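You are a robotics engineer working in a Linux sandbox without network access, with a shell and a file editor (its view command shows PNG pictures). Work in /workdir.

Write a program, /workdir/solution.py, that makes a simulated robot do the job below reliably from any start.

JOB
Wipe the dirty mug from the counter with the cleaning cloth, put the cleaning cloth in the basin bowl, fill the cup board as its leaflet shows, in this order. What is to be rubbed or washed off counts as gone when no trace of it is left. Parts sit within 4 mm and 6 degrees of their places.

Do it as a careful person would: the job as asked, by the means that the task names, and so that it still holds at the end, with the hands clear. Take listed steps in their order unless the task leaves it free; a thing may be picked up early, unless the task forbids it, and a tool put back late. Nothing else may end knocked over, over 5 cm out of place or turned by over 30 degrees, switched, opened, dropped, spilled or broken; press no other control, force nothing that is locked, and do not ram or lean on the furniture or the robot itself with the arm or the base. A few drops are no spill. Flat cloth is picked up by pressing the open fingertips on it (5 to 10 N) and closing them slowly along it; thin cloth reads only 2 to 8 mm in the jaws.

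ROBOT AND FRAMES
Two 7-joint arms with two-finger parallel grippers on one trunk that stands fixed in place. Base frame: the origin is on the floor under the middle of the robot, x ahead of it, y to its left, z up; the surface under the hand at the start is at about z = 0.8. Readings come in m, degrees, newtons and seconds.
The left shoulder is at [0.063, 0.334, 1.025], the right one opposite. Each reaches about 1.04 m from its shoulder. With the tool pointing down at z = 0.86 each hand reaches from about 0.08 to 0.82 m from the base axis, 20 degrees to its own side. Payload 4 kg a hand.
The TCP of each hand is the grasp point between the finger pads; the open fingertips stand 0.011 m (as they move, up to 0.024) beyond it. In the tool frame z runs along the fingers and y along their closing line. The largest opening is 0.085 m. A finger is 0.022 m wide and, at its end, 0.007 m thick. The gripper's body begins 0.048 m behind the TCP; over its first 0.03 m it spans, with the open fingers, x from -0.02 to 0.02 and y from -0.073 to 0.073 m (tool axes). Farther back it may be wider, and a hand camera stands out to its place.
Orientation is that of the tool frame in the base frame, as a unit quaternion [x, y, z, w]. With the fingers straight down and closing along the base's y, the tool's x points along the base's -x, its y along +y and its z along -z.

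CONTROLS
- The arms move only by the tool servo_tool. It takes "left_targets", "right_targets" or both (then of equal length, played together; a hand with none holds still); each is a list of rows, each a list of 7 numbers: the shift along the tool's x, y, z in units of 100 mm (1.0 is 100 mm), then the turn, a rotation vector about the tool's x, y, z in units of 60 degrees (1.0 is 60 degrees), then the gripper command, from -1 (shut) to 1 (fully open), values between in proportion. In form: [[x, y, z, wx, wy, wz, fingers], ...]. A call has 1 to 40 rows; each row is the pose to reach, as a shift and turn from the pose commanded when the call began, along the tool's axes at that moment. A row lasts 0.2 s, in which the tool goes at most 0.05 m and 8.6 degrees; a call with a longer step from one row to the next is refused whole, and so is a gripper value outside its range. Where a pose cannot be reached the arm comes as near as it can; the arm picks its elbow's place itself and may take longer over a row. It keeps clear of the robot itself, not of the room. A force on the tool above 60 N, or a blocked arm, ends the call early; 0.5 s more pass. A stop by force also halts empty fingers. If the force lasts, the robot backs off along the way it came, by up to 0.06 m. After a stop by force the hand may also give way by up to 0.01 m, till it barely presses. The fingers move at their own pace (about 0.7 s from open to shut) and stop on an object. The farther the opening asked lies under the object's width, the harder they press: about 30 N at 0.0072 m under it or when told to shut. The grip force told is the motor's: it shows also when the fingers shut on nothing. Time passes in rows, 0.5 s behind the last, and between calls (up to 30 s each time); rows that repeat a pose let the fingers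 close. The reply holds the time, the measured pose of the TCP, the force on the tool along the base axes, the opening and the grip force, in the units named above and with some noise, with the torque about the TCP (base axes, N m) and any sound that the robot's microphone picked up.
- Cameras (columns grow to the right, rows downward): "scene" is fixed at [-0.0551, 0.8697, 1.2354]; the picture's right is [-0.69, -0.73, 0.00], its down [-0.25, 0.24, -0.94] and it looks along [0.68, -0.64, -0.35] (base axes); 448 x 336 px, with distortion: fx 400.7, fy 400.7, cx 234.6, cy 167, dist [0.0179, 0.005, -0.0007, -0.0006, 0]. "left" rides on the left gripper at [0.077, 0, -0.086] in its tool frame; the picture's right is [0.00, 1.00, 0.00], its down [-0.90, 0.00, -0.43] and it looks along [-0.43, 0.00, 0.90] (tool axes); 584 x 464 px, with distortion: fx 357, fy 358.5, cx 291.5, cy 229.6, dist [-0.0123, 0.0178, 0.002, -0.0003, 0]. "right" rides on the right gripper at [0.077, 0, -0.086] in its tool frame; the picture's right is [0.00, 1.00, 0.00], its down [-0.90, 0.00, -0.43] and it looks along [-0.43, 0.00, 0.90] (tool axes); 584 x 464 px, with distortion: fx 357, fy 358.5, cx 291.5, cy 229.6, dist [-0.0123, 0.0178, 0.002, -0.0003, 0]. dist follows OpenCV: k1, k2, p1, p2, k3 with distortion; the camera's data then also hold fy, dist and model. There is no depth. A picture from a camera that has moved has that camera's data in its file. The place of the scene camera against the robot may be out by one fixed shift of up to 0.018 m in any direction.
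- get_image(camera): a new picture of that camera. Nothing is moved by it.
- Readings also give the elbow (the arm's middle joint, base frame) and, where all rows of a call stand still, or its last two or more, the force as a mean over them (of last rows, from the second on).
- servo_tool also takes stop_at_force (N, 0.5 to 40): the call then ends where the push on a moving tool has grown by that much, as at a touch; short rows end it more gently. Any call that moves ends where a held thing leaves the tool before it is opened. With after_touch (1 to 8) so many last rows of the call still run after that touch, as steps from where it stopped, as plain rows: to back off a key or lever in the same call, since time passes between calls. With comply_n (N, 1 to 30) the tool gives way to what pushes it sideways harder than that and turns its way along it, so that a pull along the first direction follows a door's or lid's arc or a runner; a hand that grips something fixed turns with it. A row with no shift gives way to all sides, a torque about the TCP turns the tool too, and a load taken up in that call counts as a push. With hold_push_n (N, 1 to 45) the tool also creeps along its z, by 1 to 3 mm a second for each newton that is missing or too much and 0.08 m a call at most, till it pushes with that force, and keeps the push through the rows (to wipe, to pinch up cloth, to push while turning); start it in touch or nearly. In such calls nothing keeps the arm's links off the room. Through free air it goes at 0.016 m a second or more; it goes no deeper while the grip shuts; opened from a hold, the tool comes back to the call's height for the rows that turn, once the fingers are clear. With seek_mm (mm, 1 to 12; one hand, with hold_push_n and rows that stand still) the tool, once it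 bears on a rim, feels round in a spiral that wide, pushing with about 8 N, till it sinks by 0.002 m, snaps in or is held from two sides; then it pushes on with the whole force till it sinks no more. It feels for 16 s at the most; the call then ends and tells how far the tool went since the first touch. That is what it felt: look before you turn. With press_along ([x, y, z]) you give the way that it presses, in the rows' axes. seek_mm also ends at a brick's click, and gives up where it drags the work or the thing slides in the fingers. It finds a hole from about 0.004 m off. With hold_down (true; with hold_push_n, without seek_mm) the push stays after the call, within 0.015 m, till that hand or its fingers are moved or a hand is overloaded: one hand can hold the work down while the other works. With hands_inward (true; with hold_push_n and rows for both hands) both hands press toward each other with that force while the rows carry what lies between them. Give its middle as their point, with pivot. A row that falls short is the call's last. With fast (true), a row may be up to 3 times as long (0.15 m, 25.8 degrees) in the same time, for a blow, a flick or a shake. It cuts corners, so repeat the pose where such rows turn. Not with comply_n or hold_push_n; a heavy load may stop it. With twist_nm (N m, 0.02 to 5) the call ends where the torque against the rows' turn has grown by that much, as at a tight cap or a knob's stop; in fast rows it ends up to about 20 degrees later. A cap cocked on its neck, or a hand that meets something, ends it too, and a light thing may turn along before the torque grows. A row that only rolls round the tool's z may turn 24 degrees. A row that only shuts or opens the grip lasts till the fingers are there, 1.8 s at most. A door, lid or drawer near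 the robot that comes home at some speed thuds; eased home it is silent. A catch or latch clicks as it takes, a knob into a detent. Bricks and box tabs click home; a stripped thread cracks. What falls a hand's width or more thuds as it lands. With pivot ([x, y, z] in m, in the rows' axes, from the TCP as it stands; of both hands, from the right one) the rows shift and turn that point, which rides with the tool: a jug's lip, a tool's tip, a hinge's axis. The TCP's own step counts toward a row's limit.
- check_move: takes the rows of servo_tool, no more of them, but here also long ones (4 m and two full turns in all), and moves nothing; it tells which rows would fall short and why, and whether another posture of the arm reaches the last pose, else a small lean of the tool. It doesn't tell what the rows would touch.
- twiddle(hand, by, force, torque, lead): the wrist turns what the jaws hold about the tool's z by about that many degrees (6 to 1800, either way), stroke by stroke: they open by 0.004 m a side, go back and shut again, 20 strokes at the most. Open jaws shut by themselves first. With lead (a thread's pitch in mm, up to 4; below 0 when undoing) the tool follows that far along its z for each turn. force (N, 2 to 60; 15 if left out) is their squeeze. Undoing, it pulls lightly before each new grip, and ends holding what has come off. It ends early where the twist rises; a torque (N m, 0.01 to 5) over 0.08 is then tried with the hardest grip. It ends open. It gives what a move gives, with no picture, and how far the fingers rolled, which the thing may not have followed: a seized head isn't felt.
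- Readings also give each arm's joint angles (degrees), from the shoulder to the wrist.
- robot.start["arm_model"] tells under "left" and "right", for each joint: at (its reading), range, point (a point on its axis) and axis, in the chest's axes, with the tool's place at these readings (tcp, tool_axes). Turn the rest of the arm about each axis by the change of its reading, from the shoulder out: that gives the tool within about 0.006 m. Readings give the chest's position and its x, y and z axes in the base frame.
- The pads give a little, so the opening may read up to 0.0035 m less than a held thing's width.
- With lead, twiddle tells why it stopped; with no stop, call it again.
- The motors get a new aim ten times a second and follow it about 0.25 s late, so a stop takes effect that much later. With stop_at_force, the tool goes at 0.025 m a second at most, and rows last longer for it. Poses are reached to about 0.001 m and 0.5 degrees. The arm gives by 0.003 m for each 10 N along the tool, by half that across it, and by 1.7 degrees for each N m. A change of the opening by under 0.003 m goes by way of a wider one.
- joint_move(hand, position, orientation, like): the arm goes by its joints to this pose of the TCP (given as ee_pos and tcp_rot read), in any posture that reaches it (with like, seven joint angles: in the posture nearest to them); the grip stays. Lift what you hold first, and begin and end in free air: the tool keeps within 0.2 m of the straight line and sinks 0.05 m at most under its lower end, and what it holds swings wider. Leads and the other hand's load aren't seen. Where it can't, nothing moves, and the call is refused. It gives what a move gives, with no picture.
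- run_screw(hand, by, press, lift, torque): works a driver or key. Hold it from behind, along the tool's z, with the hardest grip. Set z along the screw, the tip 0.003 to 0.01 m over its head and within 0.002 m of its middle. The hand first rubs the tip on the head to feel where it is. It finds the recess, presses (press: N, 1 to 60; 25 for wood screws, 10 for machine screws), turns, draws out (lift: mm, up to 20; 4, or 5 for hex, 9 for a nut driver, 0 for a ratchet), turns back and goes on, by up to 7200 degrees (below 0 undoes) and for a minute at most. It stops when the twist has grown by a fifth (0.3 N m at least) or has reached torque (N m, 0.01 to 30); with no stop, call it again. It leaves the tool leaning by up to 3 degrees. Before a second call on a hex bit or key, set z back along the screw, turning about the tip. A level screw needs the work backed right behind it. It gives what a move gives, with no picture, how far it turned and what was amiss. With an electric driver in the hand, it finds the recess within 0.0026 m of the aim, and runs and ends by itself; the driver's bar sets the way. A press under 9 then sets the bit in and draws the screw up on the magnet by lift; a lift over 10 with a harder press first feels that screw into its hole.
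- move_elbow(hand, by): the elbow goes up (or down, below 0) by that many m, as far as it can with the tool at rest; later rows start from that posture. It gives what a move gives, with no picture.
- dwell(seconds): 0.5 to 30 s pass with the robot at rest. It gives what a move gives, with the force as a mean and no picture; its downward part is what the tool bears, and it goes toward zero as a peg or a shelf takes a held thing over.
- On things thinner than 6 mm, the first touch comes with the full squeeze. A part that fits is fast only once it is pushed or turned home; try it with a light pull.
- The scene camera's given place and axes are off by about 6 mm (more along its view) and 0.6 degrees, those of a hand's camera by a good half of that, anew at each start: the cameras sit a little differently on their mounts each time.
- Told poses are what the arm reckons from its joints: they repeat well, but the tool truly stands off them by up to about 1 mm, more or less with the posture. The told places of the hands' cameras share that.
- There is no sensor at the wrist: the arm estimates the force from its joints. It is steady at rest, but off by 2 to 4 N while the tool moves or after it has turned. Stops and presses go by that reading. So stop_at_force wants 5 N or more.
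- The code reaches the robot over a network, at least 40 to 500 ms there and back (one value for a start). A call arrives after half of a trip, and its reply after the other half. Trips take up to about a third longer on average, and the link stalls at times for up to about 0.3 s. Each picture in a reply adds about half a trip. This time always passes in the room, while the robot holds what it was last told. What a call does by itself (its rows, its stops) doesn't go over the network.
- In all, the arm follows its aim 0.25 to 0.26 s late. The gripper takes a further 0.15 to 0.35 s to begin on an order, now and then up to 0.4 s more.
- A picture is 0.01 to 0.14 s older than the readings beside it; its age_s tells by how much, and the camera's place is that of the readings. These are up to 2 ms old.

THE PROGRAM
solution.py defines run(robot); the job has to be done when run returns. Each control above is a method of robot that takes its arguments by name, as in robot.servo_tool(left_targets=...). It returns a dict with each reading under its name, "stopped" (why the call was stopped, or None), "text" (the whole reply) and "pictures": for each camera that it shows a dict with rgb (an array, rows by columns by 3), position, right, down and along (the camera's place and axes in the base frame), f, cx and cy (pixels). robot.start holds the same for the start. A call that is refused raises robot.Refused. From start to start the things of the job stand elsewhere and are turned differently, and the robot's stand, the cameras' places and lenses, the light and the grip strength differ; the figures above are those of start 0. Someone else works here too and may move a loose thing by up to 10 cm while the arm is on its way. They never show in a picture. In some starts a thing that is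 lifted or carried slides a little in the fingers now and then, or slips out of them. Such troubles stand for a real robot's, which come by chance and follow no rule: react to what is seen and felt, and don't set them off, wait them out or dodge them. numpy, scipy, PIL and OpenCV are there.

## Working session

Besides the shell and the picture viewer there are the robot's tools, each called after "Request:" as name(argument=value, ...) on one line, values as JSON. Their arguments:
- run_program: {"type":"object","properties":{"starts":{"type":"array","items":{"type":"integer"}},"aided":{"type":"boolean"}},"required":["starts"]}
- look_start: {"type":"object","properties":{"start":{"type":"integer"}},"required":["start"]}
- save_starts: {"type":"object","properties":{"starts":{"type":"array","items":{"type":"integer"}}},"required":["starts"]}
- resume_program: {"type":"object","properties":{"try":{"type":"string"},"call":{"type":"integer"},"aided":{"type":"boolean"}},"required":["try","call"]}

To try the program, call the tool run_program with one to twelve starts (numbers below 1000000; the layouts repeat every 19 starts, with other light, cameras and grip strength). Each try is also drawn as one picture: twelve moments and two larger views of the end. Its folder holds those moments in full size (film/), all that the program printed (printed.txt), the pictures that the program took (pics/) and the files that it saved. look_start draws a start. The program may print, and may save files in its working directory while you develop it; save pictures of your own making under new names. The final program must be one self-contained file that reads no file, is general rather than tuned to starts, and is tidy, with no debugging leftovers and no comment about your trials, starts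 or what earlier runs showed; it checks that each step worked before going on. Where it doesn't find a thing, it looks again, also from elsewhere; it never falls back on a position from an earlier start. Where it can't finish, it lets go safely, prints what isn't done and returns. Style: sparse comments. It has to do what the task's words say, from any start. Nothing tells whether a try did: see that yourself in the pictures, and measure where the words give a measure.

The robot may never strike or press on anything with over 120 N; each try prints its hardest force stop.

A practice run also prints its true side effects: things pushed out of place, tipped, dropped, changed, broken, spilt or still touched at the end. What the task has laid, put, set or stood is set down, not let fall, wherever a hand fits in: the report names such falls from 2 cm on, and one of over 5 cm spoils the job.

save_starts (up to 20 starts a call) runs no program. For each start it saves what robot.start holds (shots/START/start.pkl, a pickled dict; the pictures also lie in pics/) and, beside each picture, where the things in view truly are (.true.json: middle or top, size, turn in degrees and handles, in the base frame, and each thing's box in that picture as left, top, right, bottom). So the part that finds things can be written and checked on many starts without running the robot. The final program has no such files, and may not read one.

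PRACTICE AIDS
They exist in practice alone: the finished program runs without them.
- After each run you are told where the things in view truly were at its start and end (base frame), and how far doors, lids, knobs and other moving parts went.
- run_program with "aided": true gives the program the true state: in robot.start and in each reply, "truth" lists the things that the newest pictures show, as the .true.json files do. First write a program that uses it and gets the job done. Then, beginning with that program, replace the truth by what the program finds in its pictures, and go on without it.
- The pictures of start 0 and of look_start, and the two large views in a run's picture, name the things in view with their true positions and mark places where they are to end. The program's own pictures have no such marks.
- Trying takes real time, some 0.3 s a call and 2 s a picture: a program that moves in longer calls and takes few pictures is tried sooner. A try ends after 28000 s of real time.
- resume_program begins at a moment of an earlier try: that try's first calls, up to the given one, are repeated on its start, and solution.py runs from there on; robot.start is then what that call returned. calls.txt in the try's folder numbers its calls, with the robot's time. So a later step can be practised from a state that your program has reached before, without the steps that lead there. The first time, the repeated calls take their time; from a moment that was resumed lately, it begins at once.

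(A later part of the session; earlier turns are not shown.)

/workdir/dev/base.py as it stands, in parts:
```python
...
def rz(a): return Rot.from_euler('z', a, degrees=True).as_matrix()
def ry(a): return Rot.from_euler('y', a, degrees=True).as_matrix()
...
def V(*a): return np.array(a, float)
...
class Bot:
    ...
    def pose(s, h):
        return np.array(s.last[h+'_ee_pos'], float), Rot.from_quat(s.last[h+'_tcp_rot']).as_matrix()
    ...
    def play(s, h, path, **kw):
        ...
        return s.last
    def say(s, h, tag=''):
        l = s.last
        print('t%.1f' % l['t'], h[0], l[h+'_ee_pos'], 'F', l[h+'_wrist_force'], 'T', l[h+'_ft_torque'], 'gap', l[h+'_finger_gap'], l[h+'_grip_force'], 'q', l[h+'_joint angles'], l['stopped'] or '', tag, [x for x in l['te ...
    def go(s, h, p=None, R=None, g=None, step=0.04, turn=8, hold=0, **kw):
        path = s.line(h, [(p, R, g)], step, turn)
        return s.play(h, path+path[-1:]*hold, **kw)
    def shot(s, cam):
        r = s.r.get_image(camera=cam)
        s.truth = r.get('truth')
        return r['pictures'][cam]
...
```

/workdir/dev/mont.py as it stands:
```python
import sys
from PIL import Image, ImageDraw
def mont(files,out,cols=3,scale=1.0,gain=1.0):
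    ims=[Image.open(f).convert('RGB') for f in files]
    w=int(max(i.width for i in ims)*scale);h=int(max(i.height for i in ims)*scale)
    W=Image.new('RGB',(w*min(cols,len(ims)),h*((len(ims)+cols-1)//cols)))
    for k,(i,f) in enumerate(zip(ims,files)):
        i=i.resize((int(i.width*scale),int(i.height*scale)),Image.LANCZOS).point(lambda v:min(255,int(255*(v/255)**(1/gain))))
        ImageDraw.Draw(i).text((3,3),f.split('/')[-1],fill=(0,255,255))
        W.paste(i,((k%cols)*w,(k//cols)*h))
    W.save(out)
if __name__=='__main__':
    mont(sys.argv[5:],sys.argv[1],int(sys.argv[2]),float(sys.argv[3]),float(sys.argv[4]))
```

View /tmp/m0.png

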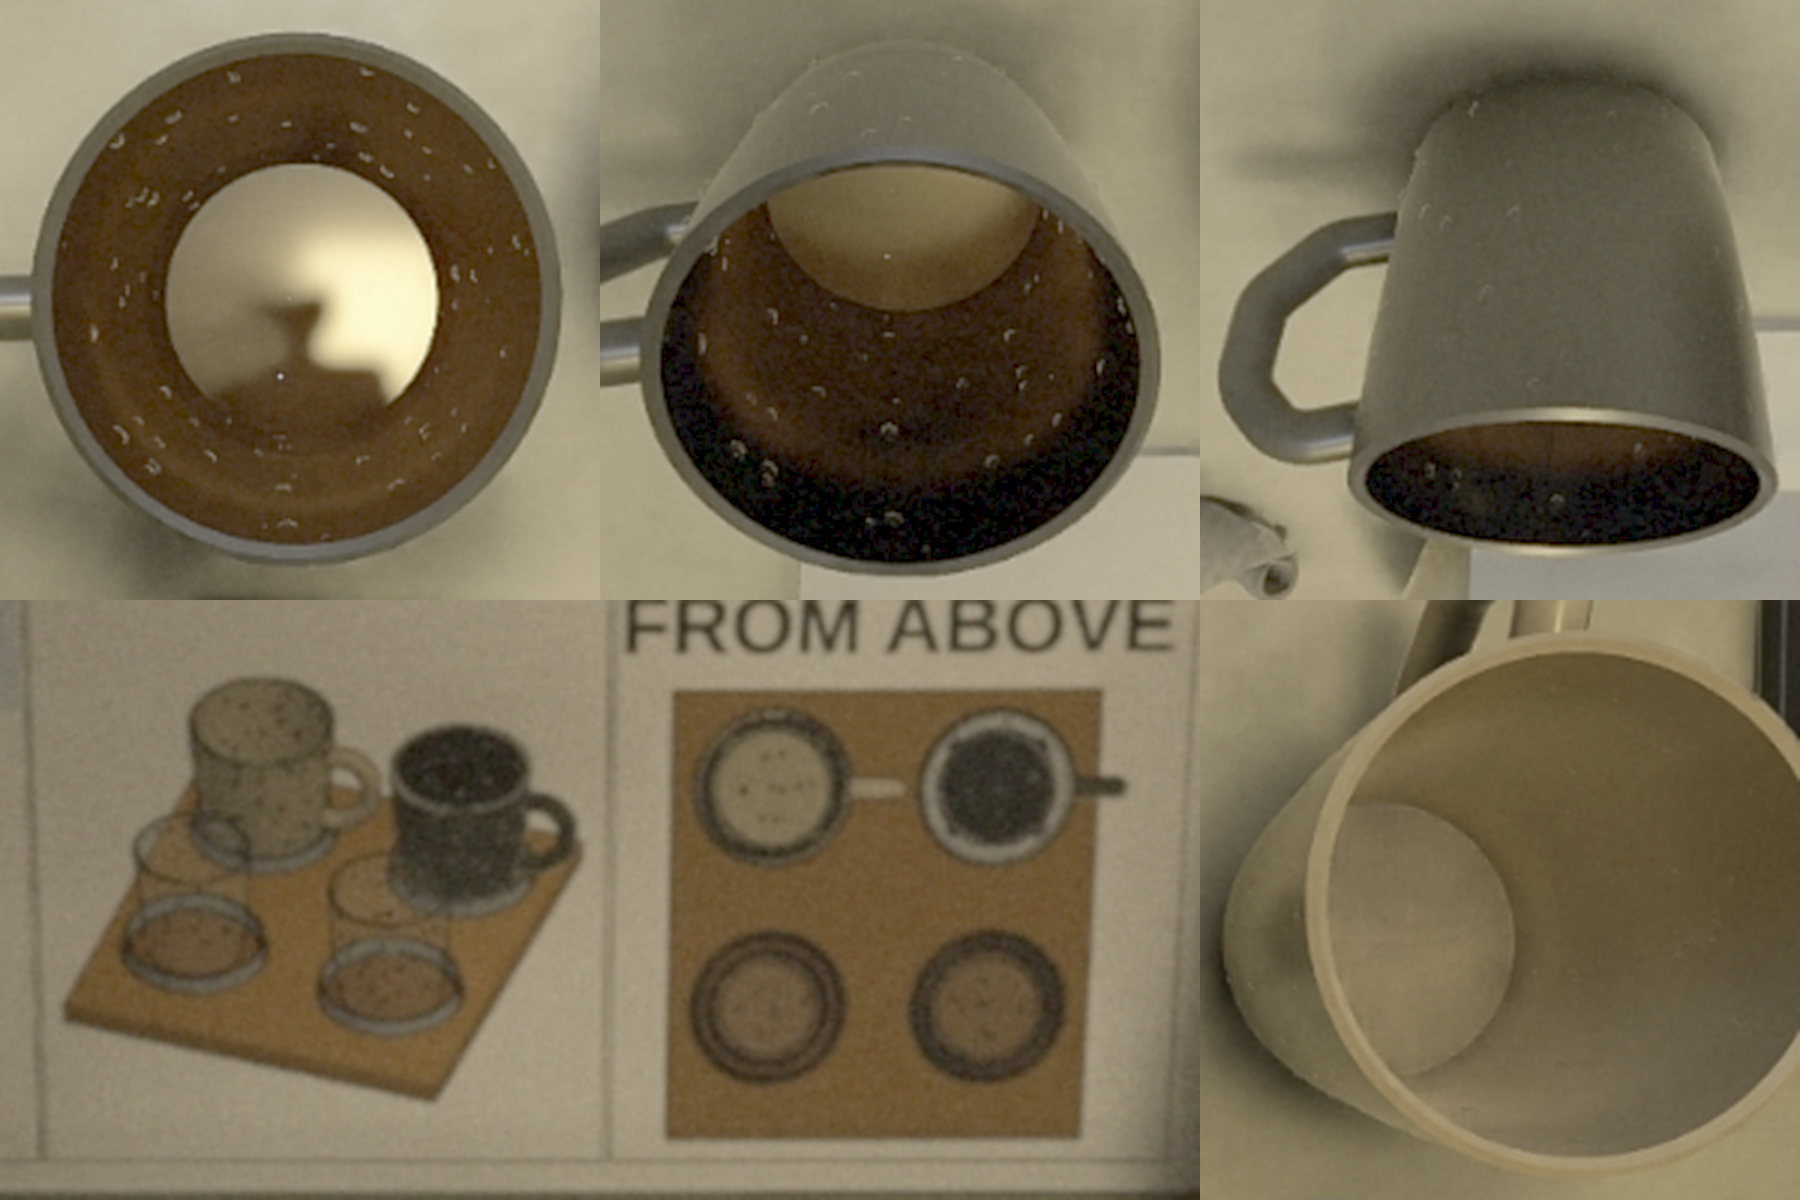

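View /workdir/runs/003_start0/film.png

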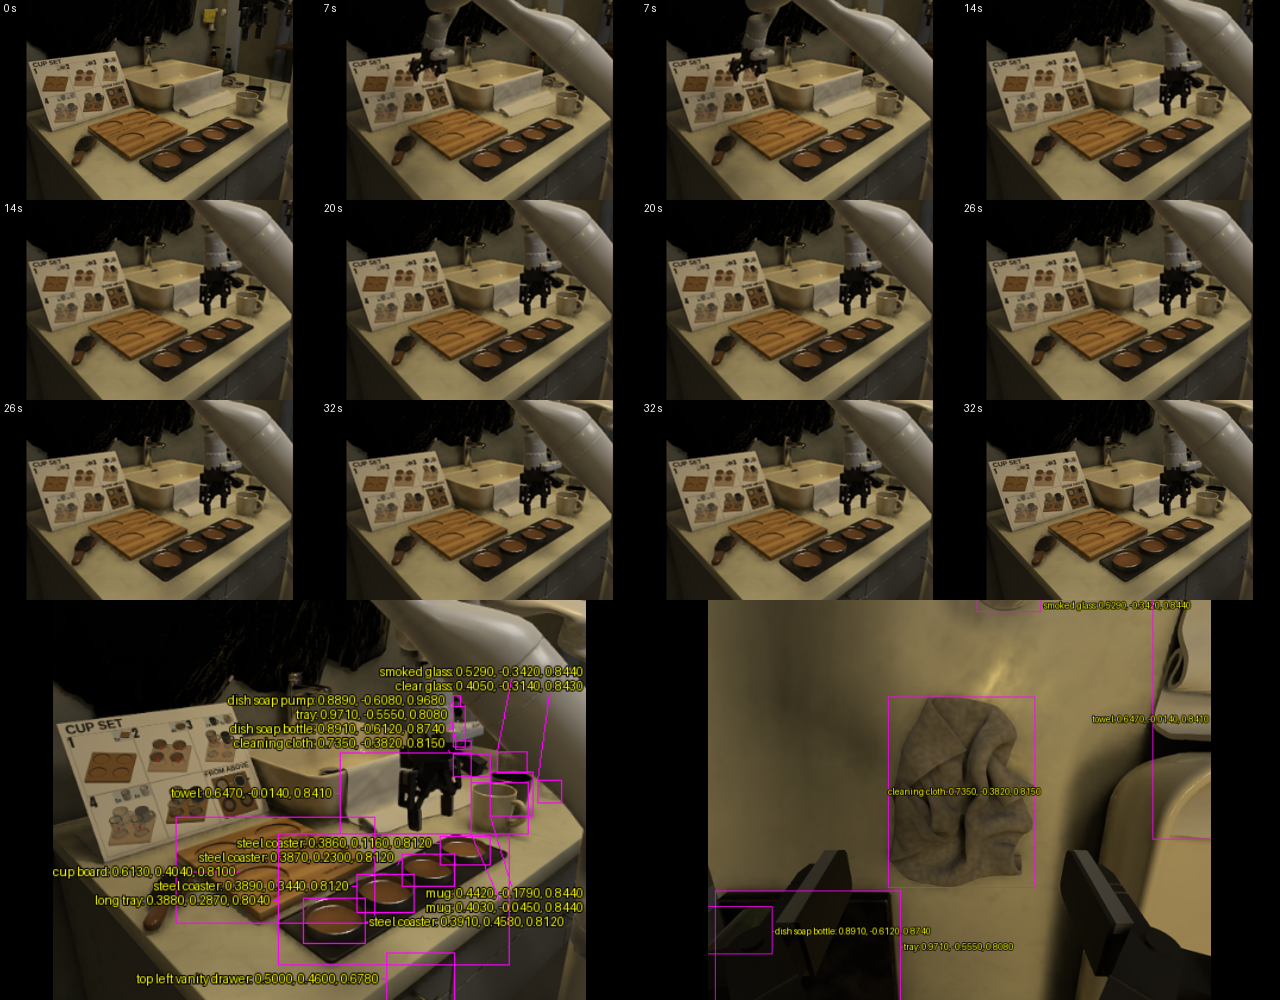

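```bash
cd /workdir; cat >> dev/base.py <<'E'
    def jgo(s, h, p, R, like=None):
        kw = {} if like is None else {'like': [float(x) for x in like]}
        s.last = s.r.joint_move(hand=h, position=[float(x) for x in p], orientation=[float(x) for x in Rot.from_matrix(R).as_quat()], **kw)
        s.cmd[h] = (np.array(p, float), R) if not s.last['stopped'] else s.pose(h)
        s.say(h, 'joint')

def tool(az, tilt=0, roll=0):
    """leans by tilt toward azimuth az, camera on the far side, then rolled about its z"""
    return rz(az)@ry(-tilt)@np.diag([1.0, -1, -1])@rz(roll)
def campose(target, dist, R):
    return np.array(target)-R@V(-0.43, 0, 0.903)*dist-R@V(0.077, 0, -0.086)
def brief(tr, *names):
    for t in tr or []:
        if t['name'] in names: print('   ', {k: v for k, v in t.items() if k not in ('box', 'corners')})
E
sed -i "s/('t:', 'left_', 'right_', 'chest')/('t:', 'left_', 'right_', 'chest', 'left joints', 'right joints')/" dev/base.py
cat dev/base.py > solution.py; cat >> solution.py <<'E'

def run(robot):
    b = Bot(robot)
    u = rz(107)@V(1,0,0)
    c = V(0.352,-0.321,0.8)-u*0.019
    cl = V(0.785,-0.382,0.8)
    R = tool(0, 20)
    b.jgo('right', (0.55,-0.38,1.08), R, [0,20,0,80,0,60,0])
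    b.go('right', campose(c+V(0,0,0.05),0.2,tool(0,25)), tool(0,25), hold=1); b.shot('right')
    b.go('right', (0.55,-0.38,1.02), R)
    b.go('right', cl+V(-0.04,0,0.15), R, hold=1); b.shot('right')
    b.go('right', cl+V(0,0,0.06), R)
    b.go('right', cl+V(0,0,0.034), R, step=0.01, stop_at_force=8)
    b.play('right', [(b.cmd['right'][0], R, g) for g in np.linspace(0.08,0,10)]+[(b.cmd['right'][0], R, 0)]*3)
    b.shot('right')
    b.go('right', cl+V(-0.08,0,0.25), R, step=0.025); b.shot('right'); brief(b.truth,'cleaning cloth')
    Rl = tool(107-180, 60)
    hp = c+u*0.070+V(0,0,0.052)
    b.jgo('left', hp+u*0.16+V(0,0,0.2), tool(107-180, 90), [60,0,0,120,0,-30,0])
    b.go('right', c+V(0,0,0.28), tool(0), step=0.03, hold=3)
    b.shot('left'); brief(b.truth,'cleaning cloth'); b.shot('scene')
    b.go('left', hp-Rl[:,2]*0.08, Rl, g=0.05)
    b.go('left', hp, Rl, step=0.02); b.shot('left')
    b.go('left', g=0, hold=3); b.shot('left'); brief(b.truth,'cleaning cloth','mug')
E
```

```text
(no output)
```

Request:
run_program(starts=[16], aided=true)

```text
start 16: the program crashed; ended at 40 s after 13 calls; force stops 0; side effects: grey cloth is still touched; picture: runs/004_start16/film.png
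truly, at the start (base frame, m): cleaning cloth middle [0.785, -0.382, 0.815], its own corners [[0.728, -0.374, 0.822], [0.812, -0.396, 0.834], [0.845, -0.313, 0.804], [0.765, -0.307, 0.813]], 41% lying open; mug middle [0.352, -0.321, 0.844], turned 107.0 degrees; basin bowl top [0.895, 0.0, 0.828], turned -90.0 degrees; cup board middle [0.701, 0.37, 0.81], turned -83.0 degrees; steel coaster middle [0.414, 0.12, 0.812], turned -5.0 degrees; mug middle [0.48, -0.046, 0.844], turned -97.0 degrees; steel coaster middle [0.424, 0.233, 0.812], turned -5.0 degrees; steel coaster middle [0.434, 0.347, 0.812], turned -5.0 degrees; clear glass middle [0.56, -0.449, 0.843], turned 137.0 degrees; steel coaster middle [0.444, 0.46, 0.812], turned -5.0 degrees; smoked glass middle [0.579, -0.288, 0.844], turned -178.0 degrees; towel middle [0.697, -0.014, 0.841], its own corners [[0.609, 0.173, 0.809], [0.569, -0.188, 0.809], [0.806, -0.195, 0.834], [0.806, 0.169, 0.832]], 45% lying open; long tray middle [0.429, 0.29, 0.804], turned -95.0 degrees
truly, at the end (base frame, m): cleaning cloth middle [0.709, -0.381, 1.002], its own corners [[0.635, -0.42, 0.966], [0.733, -0.388, 1.055], [0.736, -0.321, 0.944], [0.667, -0.344, 0.942]], 22% lying open; mug middle [0.352, -0.321, 0.844], turned 107.0 degrees; basin bowl top [0.895, 0.0, 0.828], turned -90.0 degrees; cup board middle [0.701, 0.37, 0.81], turned -83.0 degrees; steel coaster middle [0.414, 0.12, 0.812], turned -5.0 degrees; mug middle [0.48, -0.046, 0.844], turned -97.0 degrees; steel coaster middle [0.424, 0.233, 0.812], turned -5.0 degrees; steel coaster middle [0.434, 0.347, 0.812], turned -5.0 degrees; clear glass middle [0.56, -0.449, 0.843], turned 137.0 degrees; steel coaster middle [0.444, 0.46, 0.812], turned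 -5.0 degrees; smoked glass middle [0.579, -0.288, 0.844], turned -178.0 degrees; dish soap pump middle [0.939, -0.608, 0.968], slid to -0.0 (shut 0.0, open 0.014); dish soap bottle middle [0.941, -0.612, 0.874], turned -152.0 degrees; top right vanity drawer middle [0.55, -0.454, 0.678], slid to 0.0 (shut 0.0, open 0.465); towel middle [0.697, -0.014, 0.841], its own corners [[0.609, 0.173, 0.809], [0.569, -0.188, 0.809], [0.806, -0.195, 0.834], [0.806, 0.169, 0.832]], 45% lying open; hand wash pump middle [1.061, -0.615, 0.968], slid to -0.0 (shut 0.0, open 0.014)
truly, parts that move: top right vanity drawer slides from 0 (shut) to 465 (open) mm: 0 at the start, 0 to 0 on the way, 0 at the end; dish soap pump slides from 0 (shut) to 14 (open) mm: -0 at the start, -0 to -0 on the way, -0 at the end; hand wash pump slides from 0 (shut) to 14 (open) mm: -0 at the start, -0 to -0 on the way, -0 at the end
t8.9 r [0.5499, -0.3808, 1.08] F [-2.4, -0.8, 6.1] T [-0.87, 0.63, 0.35] gap 0.0853 0.1 q [-7.8, 11.0, 0.0, 91.4, -3.2, 57.8, 9.1]  joint 
t13.6 r [0.3261, -0.3395, 0.9404] F [-2.2, 0.2, 6.4] T [-0.92, 0.68, 0.32] gap 0.0853 0.1 q [-61.5, -18.1, -39.8, 145.1, -41.5, 31.3, 53.2]  off 0.0010 
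t17.3 r [0.5501, -0.3803, 1.0197] F [-2.1, -0.5, 6.5] T [-0.9, 0.61, 0.24] gap 0.0853 0.0 q [-48.1, 22.3, -55.8, 98.1, 25.0, 50.8, -15.2]  off 0.0004 
t20.4 r [0.7449, -0.3822, 0.951] F [-1.0, -1.5, 5.8] T [-0.63, 0.77, 0.32] gap 0.0853 0.1 q [-24.2, 48.6, -42.6, 64.7, 37.3, 58.2, -16.8]  off 0.0010 
t22.8 r [0.785, -0.3816, 0.8601] F [-2.2, -1.0, 6.5] T [-0.73, 0.6, 0.45] gap 0.0853 0.0 q [-20.9, 58.7, -39.8, 60.5, 41.8, 52.5, -18.1]  off 0.0004 
t24.8 r [0.7851, -0.382, 0.8341] F [0.0, -0.1, -0.1] T [-0.09, -0.02, 0.08] gap 0.0853 0.6 q [-20.7, 60.2, -38.4, 61.9, 42.5, 49.4, -19.0]  off 0.0001 
t35.6 r [0.7852, -0.3825, 0.8359] F [-0.2, 0.9, 4.0] T [-0.16, 0.0, -0.17] gap 0.0128 24.7 q [-20.6, 60.0, -38.1, 62.0, 42.3, 49.3, -19.3]  off 0.0020 
t39.1 r [0.7048, -0.3829, 1.05] F [0.6, -1.1, -1.2] T [0.05, 0.0, -0.04] gap 0.0128 25.1 q [-27.5, 40.3, -47.5, 62.5, 33.6, 68.7, -14.7]  off 0.0009 
    {'name': 'cleaning cloth', 'centre': [0.709, -0.381, 1.002], 'top_z': 1.055, 'own_corners': [[0.632, -0.413, 0.966], [0.733, -0.388, 1.055], [0.735, -0.322, 0.944], [0.666, -0.341, 0.943]], 'lies_open': 0.22}
Traceback (most recent call last):
  File "solution.py", line 93, in run
    b.jgo('left', hp+u*0.16+V(0,0,0.2), tool(107-180, 90), [60,0,0,120,0,-30,0])
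    ~~~~~^^^^^^^^^^^^^^^^^^^^^^^^^^^^^^^^^^^^^^^^^^^^^^^^^^^^^^^^^^^^^^^^^^^^^^^
  File "solution.py", line 63, in jgo
    s.last = s.r.joint_move(hand=h, position=[float(x) for x in p], orientation=[float(x) for x in Rot.from_matrix(R).as_quat()], **kw)
             ~~~~~~~~~~~~~~^^^^^^^^^^^^^^^^^^^^^^^^^^^^^^^^^^^^^^^^^^^^^^^^^^^^^^^^^^^^^^^^^^^^^^^^^^^^^^^^^^^^^^^^^^^^^^^^^^^^^^^^^^^^
Refused: it found no way there; nothing moved
```

```bash
cd /workdir; cat > dev/kin.py <<'E'
class Kin:
    def __init__(s, model, chest_p=V(0,0,1.025), chest_R=np.eye(3)):
        s.at = np.radians(model['at'])
        s.lo, s.hi = np.radians(model['range']).T
        s.pts = np.array(model['point'])@chest_R.T+chest_p
        s.ax = np.array(model['axis'])@chest_R.T
        s.ax /= np.linalg.norm(s.ax, axis=1)[:, None]
        s.tcp = chest_R@model['tcp']+chest_p
        s.R = chest_R@Rot.from_matrix(np.array(model['tool_axes']).T).as_matrix()
        s.K = np.array([np.cross(np.eye(3), a) for a in s.ax]); s.KK = s.K@s.K
    def fk(s, q):
        d = (q-s.at)[:, None, None]
        Rs = np.eye(3)+np.sin(d)*s.K+(1-np.cos(d))*s.KK
        R = np.eye(3); t = np.zeros(3); P = np.empty((7, 3)); A = np.empty((7, 3))
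        for i in range(7):
            P[i] = R@s.pts[i]+t; A[i] = R@s.ax[i]
            R = R@Rs[i]; t = P[i]-R@s.pts[i]
        return R@s.tcp+t, R@s.R, P, A
    def ik(s, p, R, q, margin=0.05):
        q = np.array(q, float)
        for it in range(60):
            p1, R1, P, A = s.fk(q)
            e = np.r_[p-p1, 0.3*cv2.Rodrigues(R@R1.T)[0].ravel()]
            if np.linalg.norm(e) < 3e-4: return q
            J = np.vstack([np.cross(A, p1-P).T, 0.3*A.T])
            dq = J.T@np.linalg.solve(J@J.T+1e-4*np.eye(6), e)
            q = np.clip(q+dq*min(1, 0.4/np.abs(dq).max()), s.lo+margin, s.hi-margin)
        return None
E
cat > /tmp/t.py <<'E'
exec(open('dev/base.py').read()); exec(open('dev/kin.py').read())
import pickle
d=pickle.load(open('shots/16/start.pkl','rb'))
K={h:Kin(d['arm_model'][h]) for h in ('left','right')}
print(K['right'].fk(np.radians([-27.5, 40.3, -47.5, 62.5, 33.6, 68.7, -14.7]))[:2])
for h in K:
    p,R,P,A=K[h].fk(np.zeros(7)); print(h,p,R,P,A,sep='\n')
u = rz(107)@V(1,0,0)
c = V(0.352,-0.321,0.8)-u*0.019
hp = c+u*0.070+V(0,0,0.052)
rng=np.random.default_rng(0)
for p,R in [(hp+u*0.16+V(0,0,0.2), tool(107-180, 90)),(hp,tool(107-180,60))]:
  print()
  for i in range(10):
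    q=K['left'].ik(p,R,np.radians([40,30,0,90,0,30,0])+rng.normal(size=7)*0.7)
    if q is not None: print(np.degrees(q).round(), K['left'].fk(q)[2][3])
for s in range(19):
    d=pickle.load(open(f'shots/{s}/start.pkl','rb'))
    print(s,d['chest position'],d['left_ee_pos'],np.round(d['left_joint angles']),d['right_ee_pos'],np.round(d['right_joint angles']),d['pictures']['left']['f'],d['pictures']['right']['f'])
E
python3 /tmp/t.py; python3 /workdir/dev/mont.py /tmp/m1.png 2 1 1.3 $(ls runs/004_start16/pics/*right.png | tail -4)
```

```text
(array([ 0.7046, -0.3834,  1.0499]), array([[ 0.9403, -0.0053,  0.3403],
       [-0.0041, -1.    , -0.0042],
       [ 0.3403,  0.0026, -0.9403]]))
left
[0.0599 0.3286 2.0696]
[[-1.      0.     -0.0001]
 [-0.     -1.     -0.0001]
 [-0.0001 -0.0001  1.    ]]
[[0.06   0.33   0.8966]
 [0.06   0.3353 1.025 ]
 [0.06   0.3418 1.2354]
 [0.06   0.3354 1.4457]
 [0.06   0.3291 1.6542]
 [0.06   0.3289 1.7601]
 [0.0599 0.3287 1.9275]]
[[ 0.      0.     -1.    ]
 [ 0.      1.      0.    ]
 [ 0.0001 -0.      1.    ]
 [ 0.      1.     -0.    ]
 [-0.      0.      1.    ]
 [-0.0001  1.      0.    ]
 [-0.0001 -0.0001  1.    ]]
right
[ 0.0598 -0.3287  2.0696]
[[-1.     -0.0001  0.    ]
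 [ 0.0001 -1.     -0.0001]
 [ 0.     -0.0001  1.    ]]
[[ 0.06   -0.33    0.8966]
 [ 0.06   -0.3354  1.025 ]
 [ 0.0599 -0.3417  1.2354]
 [ 0.06   -0.3353  1.4457]
 [ 0.0599 -0.329   1.6541]
 [ 0.0599 -0.3288  1.7601]
 [ 0.0599 -0.3286  1.9276]]
[[ 0.      0.      1.    ]
 [-0.      1.      0.    ]
 [-0.      0.     -1.    ]
 [-0.      1.      0.0001]
 [ 0.      0.0001 -1.    ]
 [ 0.      1.      0.0001]
 [-0.      0.0001 -1.    ]]


[ 75.  49.  21. 117.  24. -49. -24.] [0.1505 0.0239 1.2992]
[ 82.  51.  32. 117.  28. -53. -34.] [0.1135 0.0034 1.2849]
[ 87.  54.  40. 117.  30. -56. -41.] [ 0.0853 -0.012   1.2689]
[ -97.  -54. -142.  115.   32.  -56.  -40.] [ 0.0877 -0.011   1.2705]
[ -91.  -59. -131.  115.   34.  -61.  -50.] [ 0.0488 -0.0318  1.2402]
[ 55.  48.  -7. 116.  13. -43.   2.] [0.2453 0.078  1.3065]
[ 51.  49. -13. 116.  10. -42.   8.] [0.2641 0.089  1.3031]
[ 19.  78. -71. 115. -25. -52.  84.] [0.451  0.206  1.1192]
[ 73.  49.  18. 117.  24. -49. -22.] [0.1586 0.0284 1.3014]
0 [-0.0001, -0.0001, 1.0249] [0.3701, 0.0704, 1.1449] [ 36.  13.  -5.  74.   1.  93. 139.] [0.3693, -0.275, 1.1708] [116. -26.  70.  85.  25. 103. 138.] 357.0 357.0
1 [-0.0001, 0.0, 1.0247] [0.3589, 0.1112, 1.1808] [ 29.   9.  -8.  72.   1.  99. 143.] [0.4223, -0.3422, 1.1395] [  62.   22.   94.   84.  -22.   97. -150.] 357.0 357.0
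2 [-0.0001, -0.0, 1.0248] [0.5423, 0.0335, 1.0785] [ 25.  38. -16.  48.  10.  95. 143.] [0.4012, -0.4165, 1.1112] [  51.   12.   80.   91.  -11.   87. -150.] 357.0 357.0
3 [-0.0002, 0.0, 1.0248] [0.3708, 0.0593, 1.1401] [ 34.  14.  -9.  73.   2.  93. 137.] [0.3098, -0.2134, 1.207] [ 80.  -8.  46.  82.   6. 104. 147.] 357.0 357.0
4 [0.0, -0.0, 1.0247] [0.4574, 0.0471, 1.1675] [ 35.  26.  -0.  51.   0. 103. 145.] [0.4054, -0.436, 1.168] [  36.   10.   66.   78.   -9.   97. -151.] 357.0 357.0
5 [-0.0001, 0.0, 1.0249] [0.4568, 0.0515, 1.1641] [ 30.  25.  -9.  52.   4. 102. 142.] [0.3393, -0.3109, 1.1811] [106. -29.  59.  87.  26. 107. 136.] 357.0 357.0
6 [0.0, 0.0001, 1.0248] [0.459, 0.0211, 1.1536] [ 36.  28.  -3.  50.   1. 102. 142.] [0.3808, -0.4347, 1.1698] [   2.    3.   22.   81.   -1.   96. -160.] 357.0 357.0
7 [-0.0, 0.0002, 1.0247] [0.3607, 0.1032, 1.1466] [ 39.   8.   2.  79.  -0.  93. 144.] [0.3717, -0.2707, 1.1575] [118. -27.  70.  87.  26. 101. 136.] 357.0 357.0
8 [-0.0003, -0.0, 1.0247] [0.3624, 0.101, 1.185] [ 32.  10.  -7.  70.   1. 100. 142.] [0.3764, -0.2644, 1.1977] [-51.  23. -98.  75.  24. 107. 140.] 357.0 357.0
9 [-0.0002, 0.0, 1.0248] [0.5434, 0.0073, 1.0793] [ 30.  40. -11.  42.   7.  98. 143.] [0.3417, -0.308, 1.1748] [107. -29.  60.  88.  26. 106. 136.] 357.0 357.0
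10 [0.0001, 0.0001, 1.0248] [0.4592, 0.0211, 1.1771] [ 36.  29.  -3.  43.   2. 107. 141.] [0.3393, -0.3104, 1.2055] [107. -27.  59.  82.  25. 111. 139.] 357.0 357.0
11 [0.0, -0.0001, 1.0247] [0.3666, 0.0847, 1.1808] [ 41.  11.   4.  69.  -1. 100. 142.] [0.3311, -0.179, 1.1873] [ 27.   0.  -2.  80.  -0. 100. 151.] 357.0 357.0
12 [0.0, 0.0, 1.025] [0.4452, 0.116, 1.0794] [ 10.  20. -27.  78.   9.  84. 143.] [0.3874, -0.2479, 1.1078] [125. -28.  78.  93.  28.  93. 132.] 357.0 357.0
13 [-0.0001, 0.0001, 1.025] [0.436, 0.1446, 1.1074] [  1.  18. -36.  77.  10.  88. 144.] [0.3245, -0.1906, 1.1892] [ 27.  -2.  -0.  82.   0. 100. 152.] 357.0 357.0
14 [0.0002, -0.0001, 1.0248] [0.3698, 0.0678, 1.1396] [ 37.  13.  -4.  75.   1.  93. 139.] [0.3827, -0.2551, 1.132] [-52.  22. -92.  87.  22.  94. 142.] 357.0 357.0
15 [0.0002, -0.0001, 1.0248] [0.3695, 0.0708, 1.1496] [ 44.  12.   5.  74.  -1.  94. 141.] [0.3865, -0.2497, 1.1749] [125. -24.  79.  81.  24. 103. 138.] 357.0 357.0
16 [-0.0001, -0.0002, 1.0248] [0.4565, 0.052, 1.1709] [ 30.  26.  -9.  51.   4. 104. 142.] [0.4013, -0.3672, 1.1485] [  65.   17.   96.   85.  -17.   96. -151.] 357.0 357.0
17 [-0.0, -0.0002, 1.0248] [0.5432, 0.0043, 1.0783] [ 32.  40.  -6.  42.   4.  98. 144.] [0.3318, -0.3193, 1.1774] [ -91.  -19.  -62.   86.  -17.  102. -154.] 357.0 357.0
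18 [-0.0001, -0.0, 1.0248] [0.5432, 0.0047, 1.0796] [ 30.  40. -10.  42.   6.  98. 143.] [0.4212, -0.3432, 1.1123] [118. -36.  76.  89.  36.  99. 141.] 357.0 357.0
```

View /tmp/m1.png

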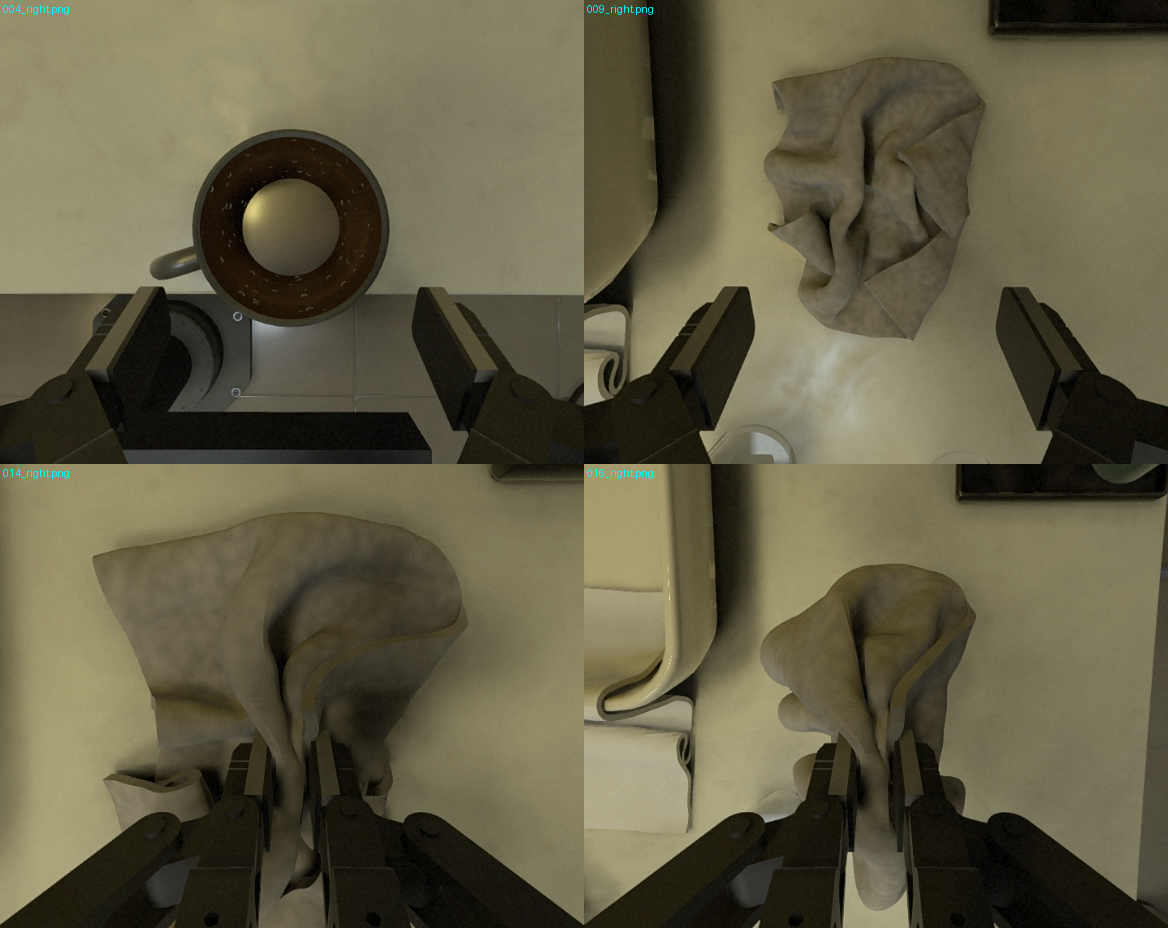

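```bash
cd /workdir; cat dev/base.py > solution.py; cat >> solution.py <<'E'

def run(robot):
    b = Bot(robot)
    u = rz(107)@V(1,0,0)
    c = V(0.352,-0.321,0.8)-u*0.019
    Rl = tool(107-180, 60)
    hp = c+u*0.072+V(0,0,0.055)
    b.jgo('left', hp+u*0.07+V(0,0,0.12), Rl, [55,30,0,125,0,-30,0])
    b.go('right', c+V(0,0,0.25), tool(0), step=0.03, hold=3)
    b.go('left', hp+u*0.1+V(0,0,0.06), tool(107-180,85))
    b.shot('left'); brief(b.truth,'cleaning cloth')
    b.go('left', hp-Rl[:,2]*0.06, Rl, g=0.04)
    b.go('left', hp, Rl, step=0.02)
    b.go('left', g=0); b.shot('left'); brief(b.truth,'cleaning cloth','mug')
    b.shot('right')
    for z in (0.19,0.14,0.09,0.05,0.03):
        b.go('right', c+V(0,0,z), step=0.01, stop_at_force=15); b.shot('right'); b.shot('left'); brief(b.truth,'cleaning cloth')
        if b.last['stopped']: break
E
```

```text
(no output)
```

Request:
resume_program(try="004_start16", call=12, aided=true)

```text
start 16: the program crashed; ended at 40 s after 1 calls; force stops 0; side effects: grey cloth is still touched; picture: runs/005_start16/film.png
truly, at the start (base frame, m): cleaning cloth middle [0.785, -0.382, 0.815], its own corners [[0.728, -0.374, 0.822], [0.812, -0.396, 0.834], [0.845, -0.313, 0.804], [0.765, -0.307, 0.813]], 41% lying open; mug middle [0.352, -0.321, 0.844], turned 107.0 degrees; basin bowl top [0.895, 0.0, 0.828], turned -90.0 degrees; cup board middle [0.701, 0.37, 0.81], turned -83.0 degrees; steel coaster middle [0.414, 0.12, 0.812], turned -5.0 degrees; mug middle [0.48, -0.046, 0.844], turned -97.0 degrees; steel coaster middle [0.424, 0.233, 0.812], turned -5.0 degrees; steel coaster middle [0.434, 0.347, 0.812], turned -5.0 degrees; clear glass middle [0.56, -0.449, 0.843], turned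 137.0 degrees; steel coaster middle [0.444, 0.46, 0.812], turned -5.0 degrees; smoked glass middle [0.579, -0.288, 0.844], turned -178.0 degrees; towel middle [0.697, -0.014, 0.841], its own corners [[0.609, 0.173, 0.809], [0.569, -0.188, 0.809], [0.806, -0.195, 0.834], [0.806, 0.169, 0.832]], 45% lying open; long tray middle [0.429, 0.29, 0.804], turned -95.0 degrees
truly, at the end (base frame, m): cleaning cloth middle [0.709, -0.381, 1.002], its own corners [[0.634, -0.419, 0.966], [0.733, -0.388, 1.055], [0.735, -0.321, 0.944], [0.667, -0.343, 0.942]], 22% lying open; mug middle [0.352, -0.321, 0.844], turned 107.0 degrees; basin bowl top [0.895, 0.0, 0.828], turned -90.0 degrees; cup board middle [0.701, 0.37, 0.81], turned -83.0 degrees; steel coaster middle [0.414, 0.12, 0.812], turned -5.0 degrees; mug middle [0.48, -0.046, 0.844], turned -97.0 degrees; steel coaster middle [0.424, 0.233, 0.812], turned -5.0 degrees; steel coaster middle [0.434, 0.347, 0.812], turned -5.0 degrees; clear glass middle [0.56, -0.449, 0.843], turned 137.0 degrees; steel coaster middle [0.444, 0.46, 0.812], turned -5.0 degrees; smoked glass middle [0.579, -0.288, 0.844], turned -178.0 degrees; dish soap pump middle [0.939, -0.608, 0.968], slid to -0.0 (shut 0.0, open 0.014); dish soap bottle middle [0.941, -0.612, 0.874], turned -152.0 degrees; top right vanity drawer middle [0.55, -0.454, 0.678], slid to 0.0 (shut 0.0, open 0.465); towel middle [0.697, -0.014, 0.841], its own corners [[0.609, 0.173, 0.809], [0.569, -0.188, 0.809], [0.806, -0.195, 0.834], [0.806, 0.169, 0.832]], 45% lying open; hand wash pump middle [1.061, -0.615, 0.968], slid to -0.0 (shut 0.0, open 0.014)
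truly, parts that move: top right vanity drawer slides from 0 (shut) to 465 (open) mm: 0 at the start, 0 to 0 on the way, 0 at the end; dish soap pump slides from 0 (shut) to 14 (open) mm: -0 at the start, -0 to -0 on the way, -0 at the end; hand wash pump slides from 0 (shut) to 14 (open) mm: -0 at the start, -0 to -0 on the way, -0 at the end
Traceback (most recent call last):
  File "solution.py", line 82, in run
    b.jgo('left', hp+u*0.07+V(0,0,0.12), Rl, [55,30,0,125,0,-30,0])
    ~~~~~^^^^^^^^^^^^^^^^^^^^^^^^^^^^^^^^^^^^^^^^^^^^^^^^^^^^^^^^^^
  File "solution.py", line 63, in jgo
    s.last = s.r.joint_move(hand=h, position=[float(x) for x in p], orientation=[float(x) for x in Rot.from_matrix(R).as_quat()], **kw)
             ~~~~~~~~~~~~~~^^^^^^^^^^^^^^^^^^^^^^^^^^^^^^^^^^^^^^^^^^^^^^^^^^^^^^^^^^^^^^^^^^^^^^^^^^^^^^^^^^^^^^^^^^^^^^^^^^^^^^^^^^^^
Refused: it found no way there; nothing moved
```

```bash
cd /workdir; d=$(ls -d runs/* | tail -1); python3 dev/mont.py /tmp/m1.png 4 0.75 1.4 $(ls $d/pics/*.png | grep -v 000_)
```

```text
(no output)
```

View /tmp/m1.png

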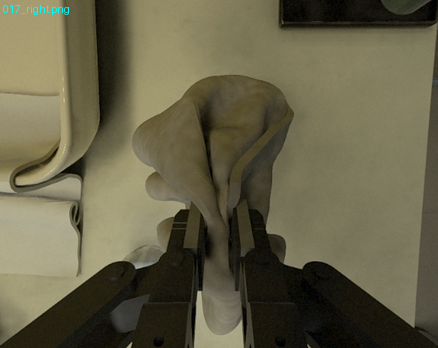

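```bash
cd /workdir; cat dev/base.py > solution.py; cat >> solution.py <<'E'

import pickle
def run(robot):
    b = Bot(robot)
    log = []
    things = {}
    def note(tr):
        for t in tr or []:
            if 'centre' in t and t['name'] != 'steel coaster':
                things[t['name']+(str(t['size'][1]) if t['name']=='mug' else '')] = t
    note(robot.start['truth'])
    for h in ('left','right','scene'): log.append(dict(tag='start', hand=h, pic=robot.start['pictures'][h], pose=b.pose(h) if h!='scene' else None, truth=robot.start['truth']))
    def snap(h, tag):
        pic = b.shot(h); note(b.truth)
        log.append(dict(tag=tag, hand=h, pic=pic, pose=b.pose(h), truth=b.truth))
    def over(h, xy, z, tag, tilt=25, az=0, roll=0):
        R = tool(az, tilt, roll)
        b.go(h, campose((*xy, 0.8), z, R), R, step=0.048, hold=1); snap(h, tag)
    try:
        for h, xy, like in (('right', (0.45,-0.33), [0,-10,0,110,0,55,0]), ('left', (0.42,0.1), [30,-10,0,110,0,55,-30])):
            R = tool(0, 20)
            try: b.jgo(h, campose((*xy,0.8), 0.46, R), R, like)
            except robot.Refused as e:
                print('REFUSED', h, e); return
            snap(h, 'A')
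        over('right', (0.76,-0.25), 0.46, 'B', 30)
        for n in ('clear glass','smoked glass','mug0.09'):
            if n in things:
                t = things[n]; c = V(*t['centre'])
                if 'mug' in n: c -= rz(t['yaw'])@V(0.019,0,0)
                over('right', c[:2]-V(0.02,0), 0.29, n, 15)
        b.go('right', (0.4,-0.45,1.1))
        over('left', (0.42,0.42), 0.46, 'B', 20)
        over('left', (0.76,0.25), 0.46, 'C', 30)
        c = V(*things['cup board']['centre'])
        over('left', c[:2]-V(0.08,0), 0.40, 'board', 20)
        t = things['mug0.092']; c = V(*t['centre'])-rz(t['yaw'])@V(0.019,0,0)
        over('left', c[:2]-V(0.01,-0.01), 0.29, 'mug0.092', 15, -45)
    finally:
        pickle.dump(log, open('log.pkl','wb'))
E
sed -i "s/^    def say(s, h, tag=''):/    def say(s, h, tag=''):\n        if 'reach' not in s.last['text'] and not s.last['stopped']: return/" solution.py
```

```text
(no output)
```

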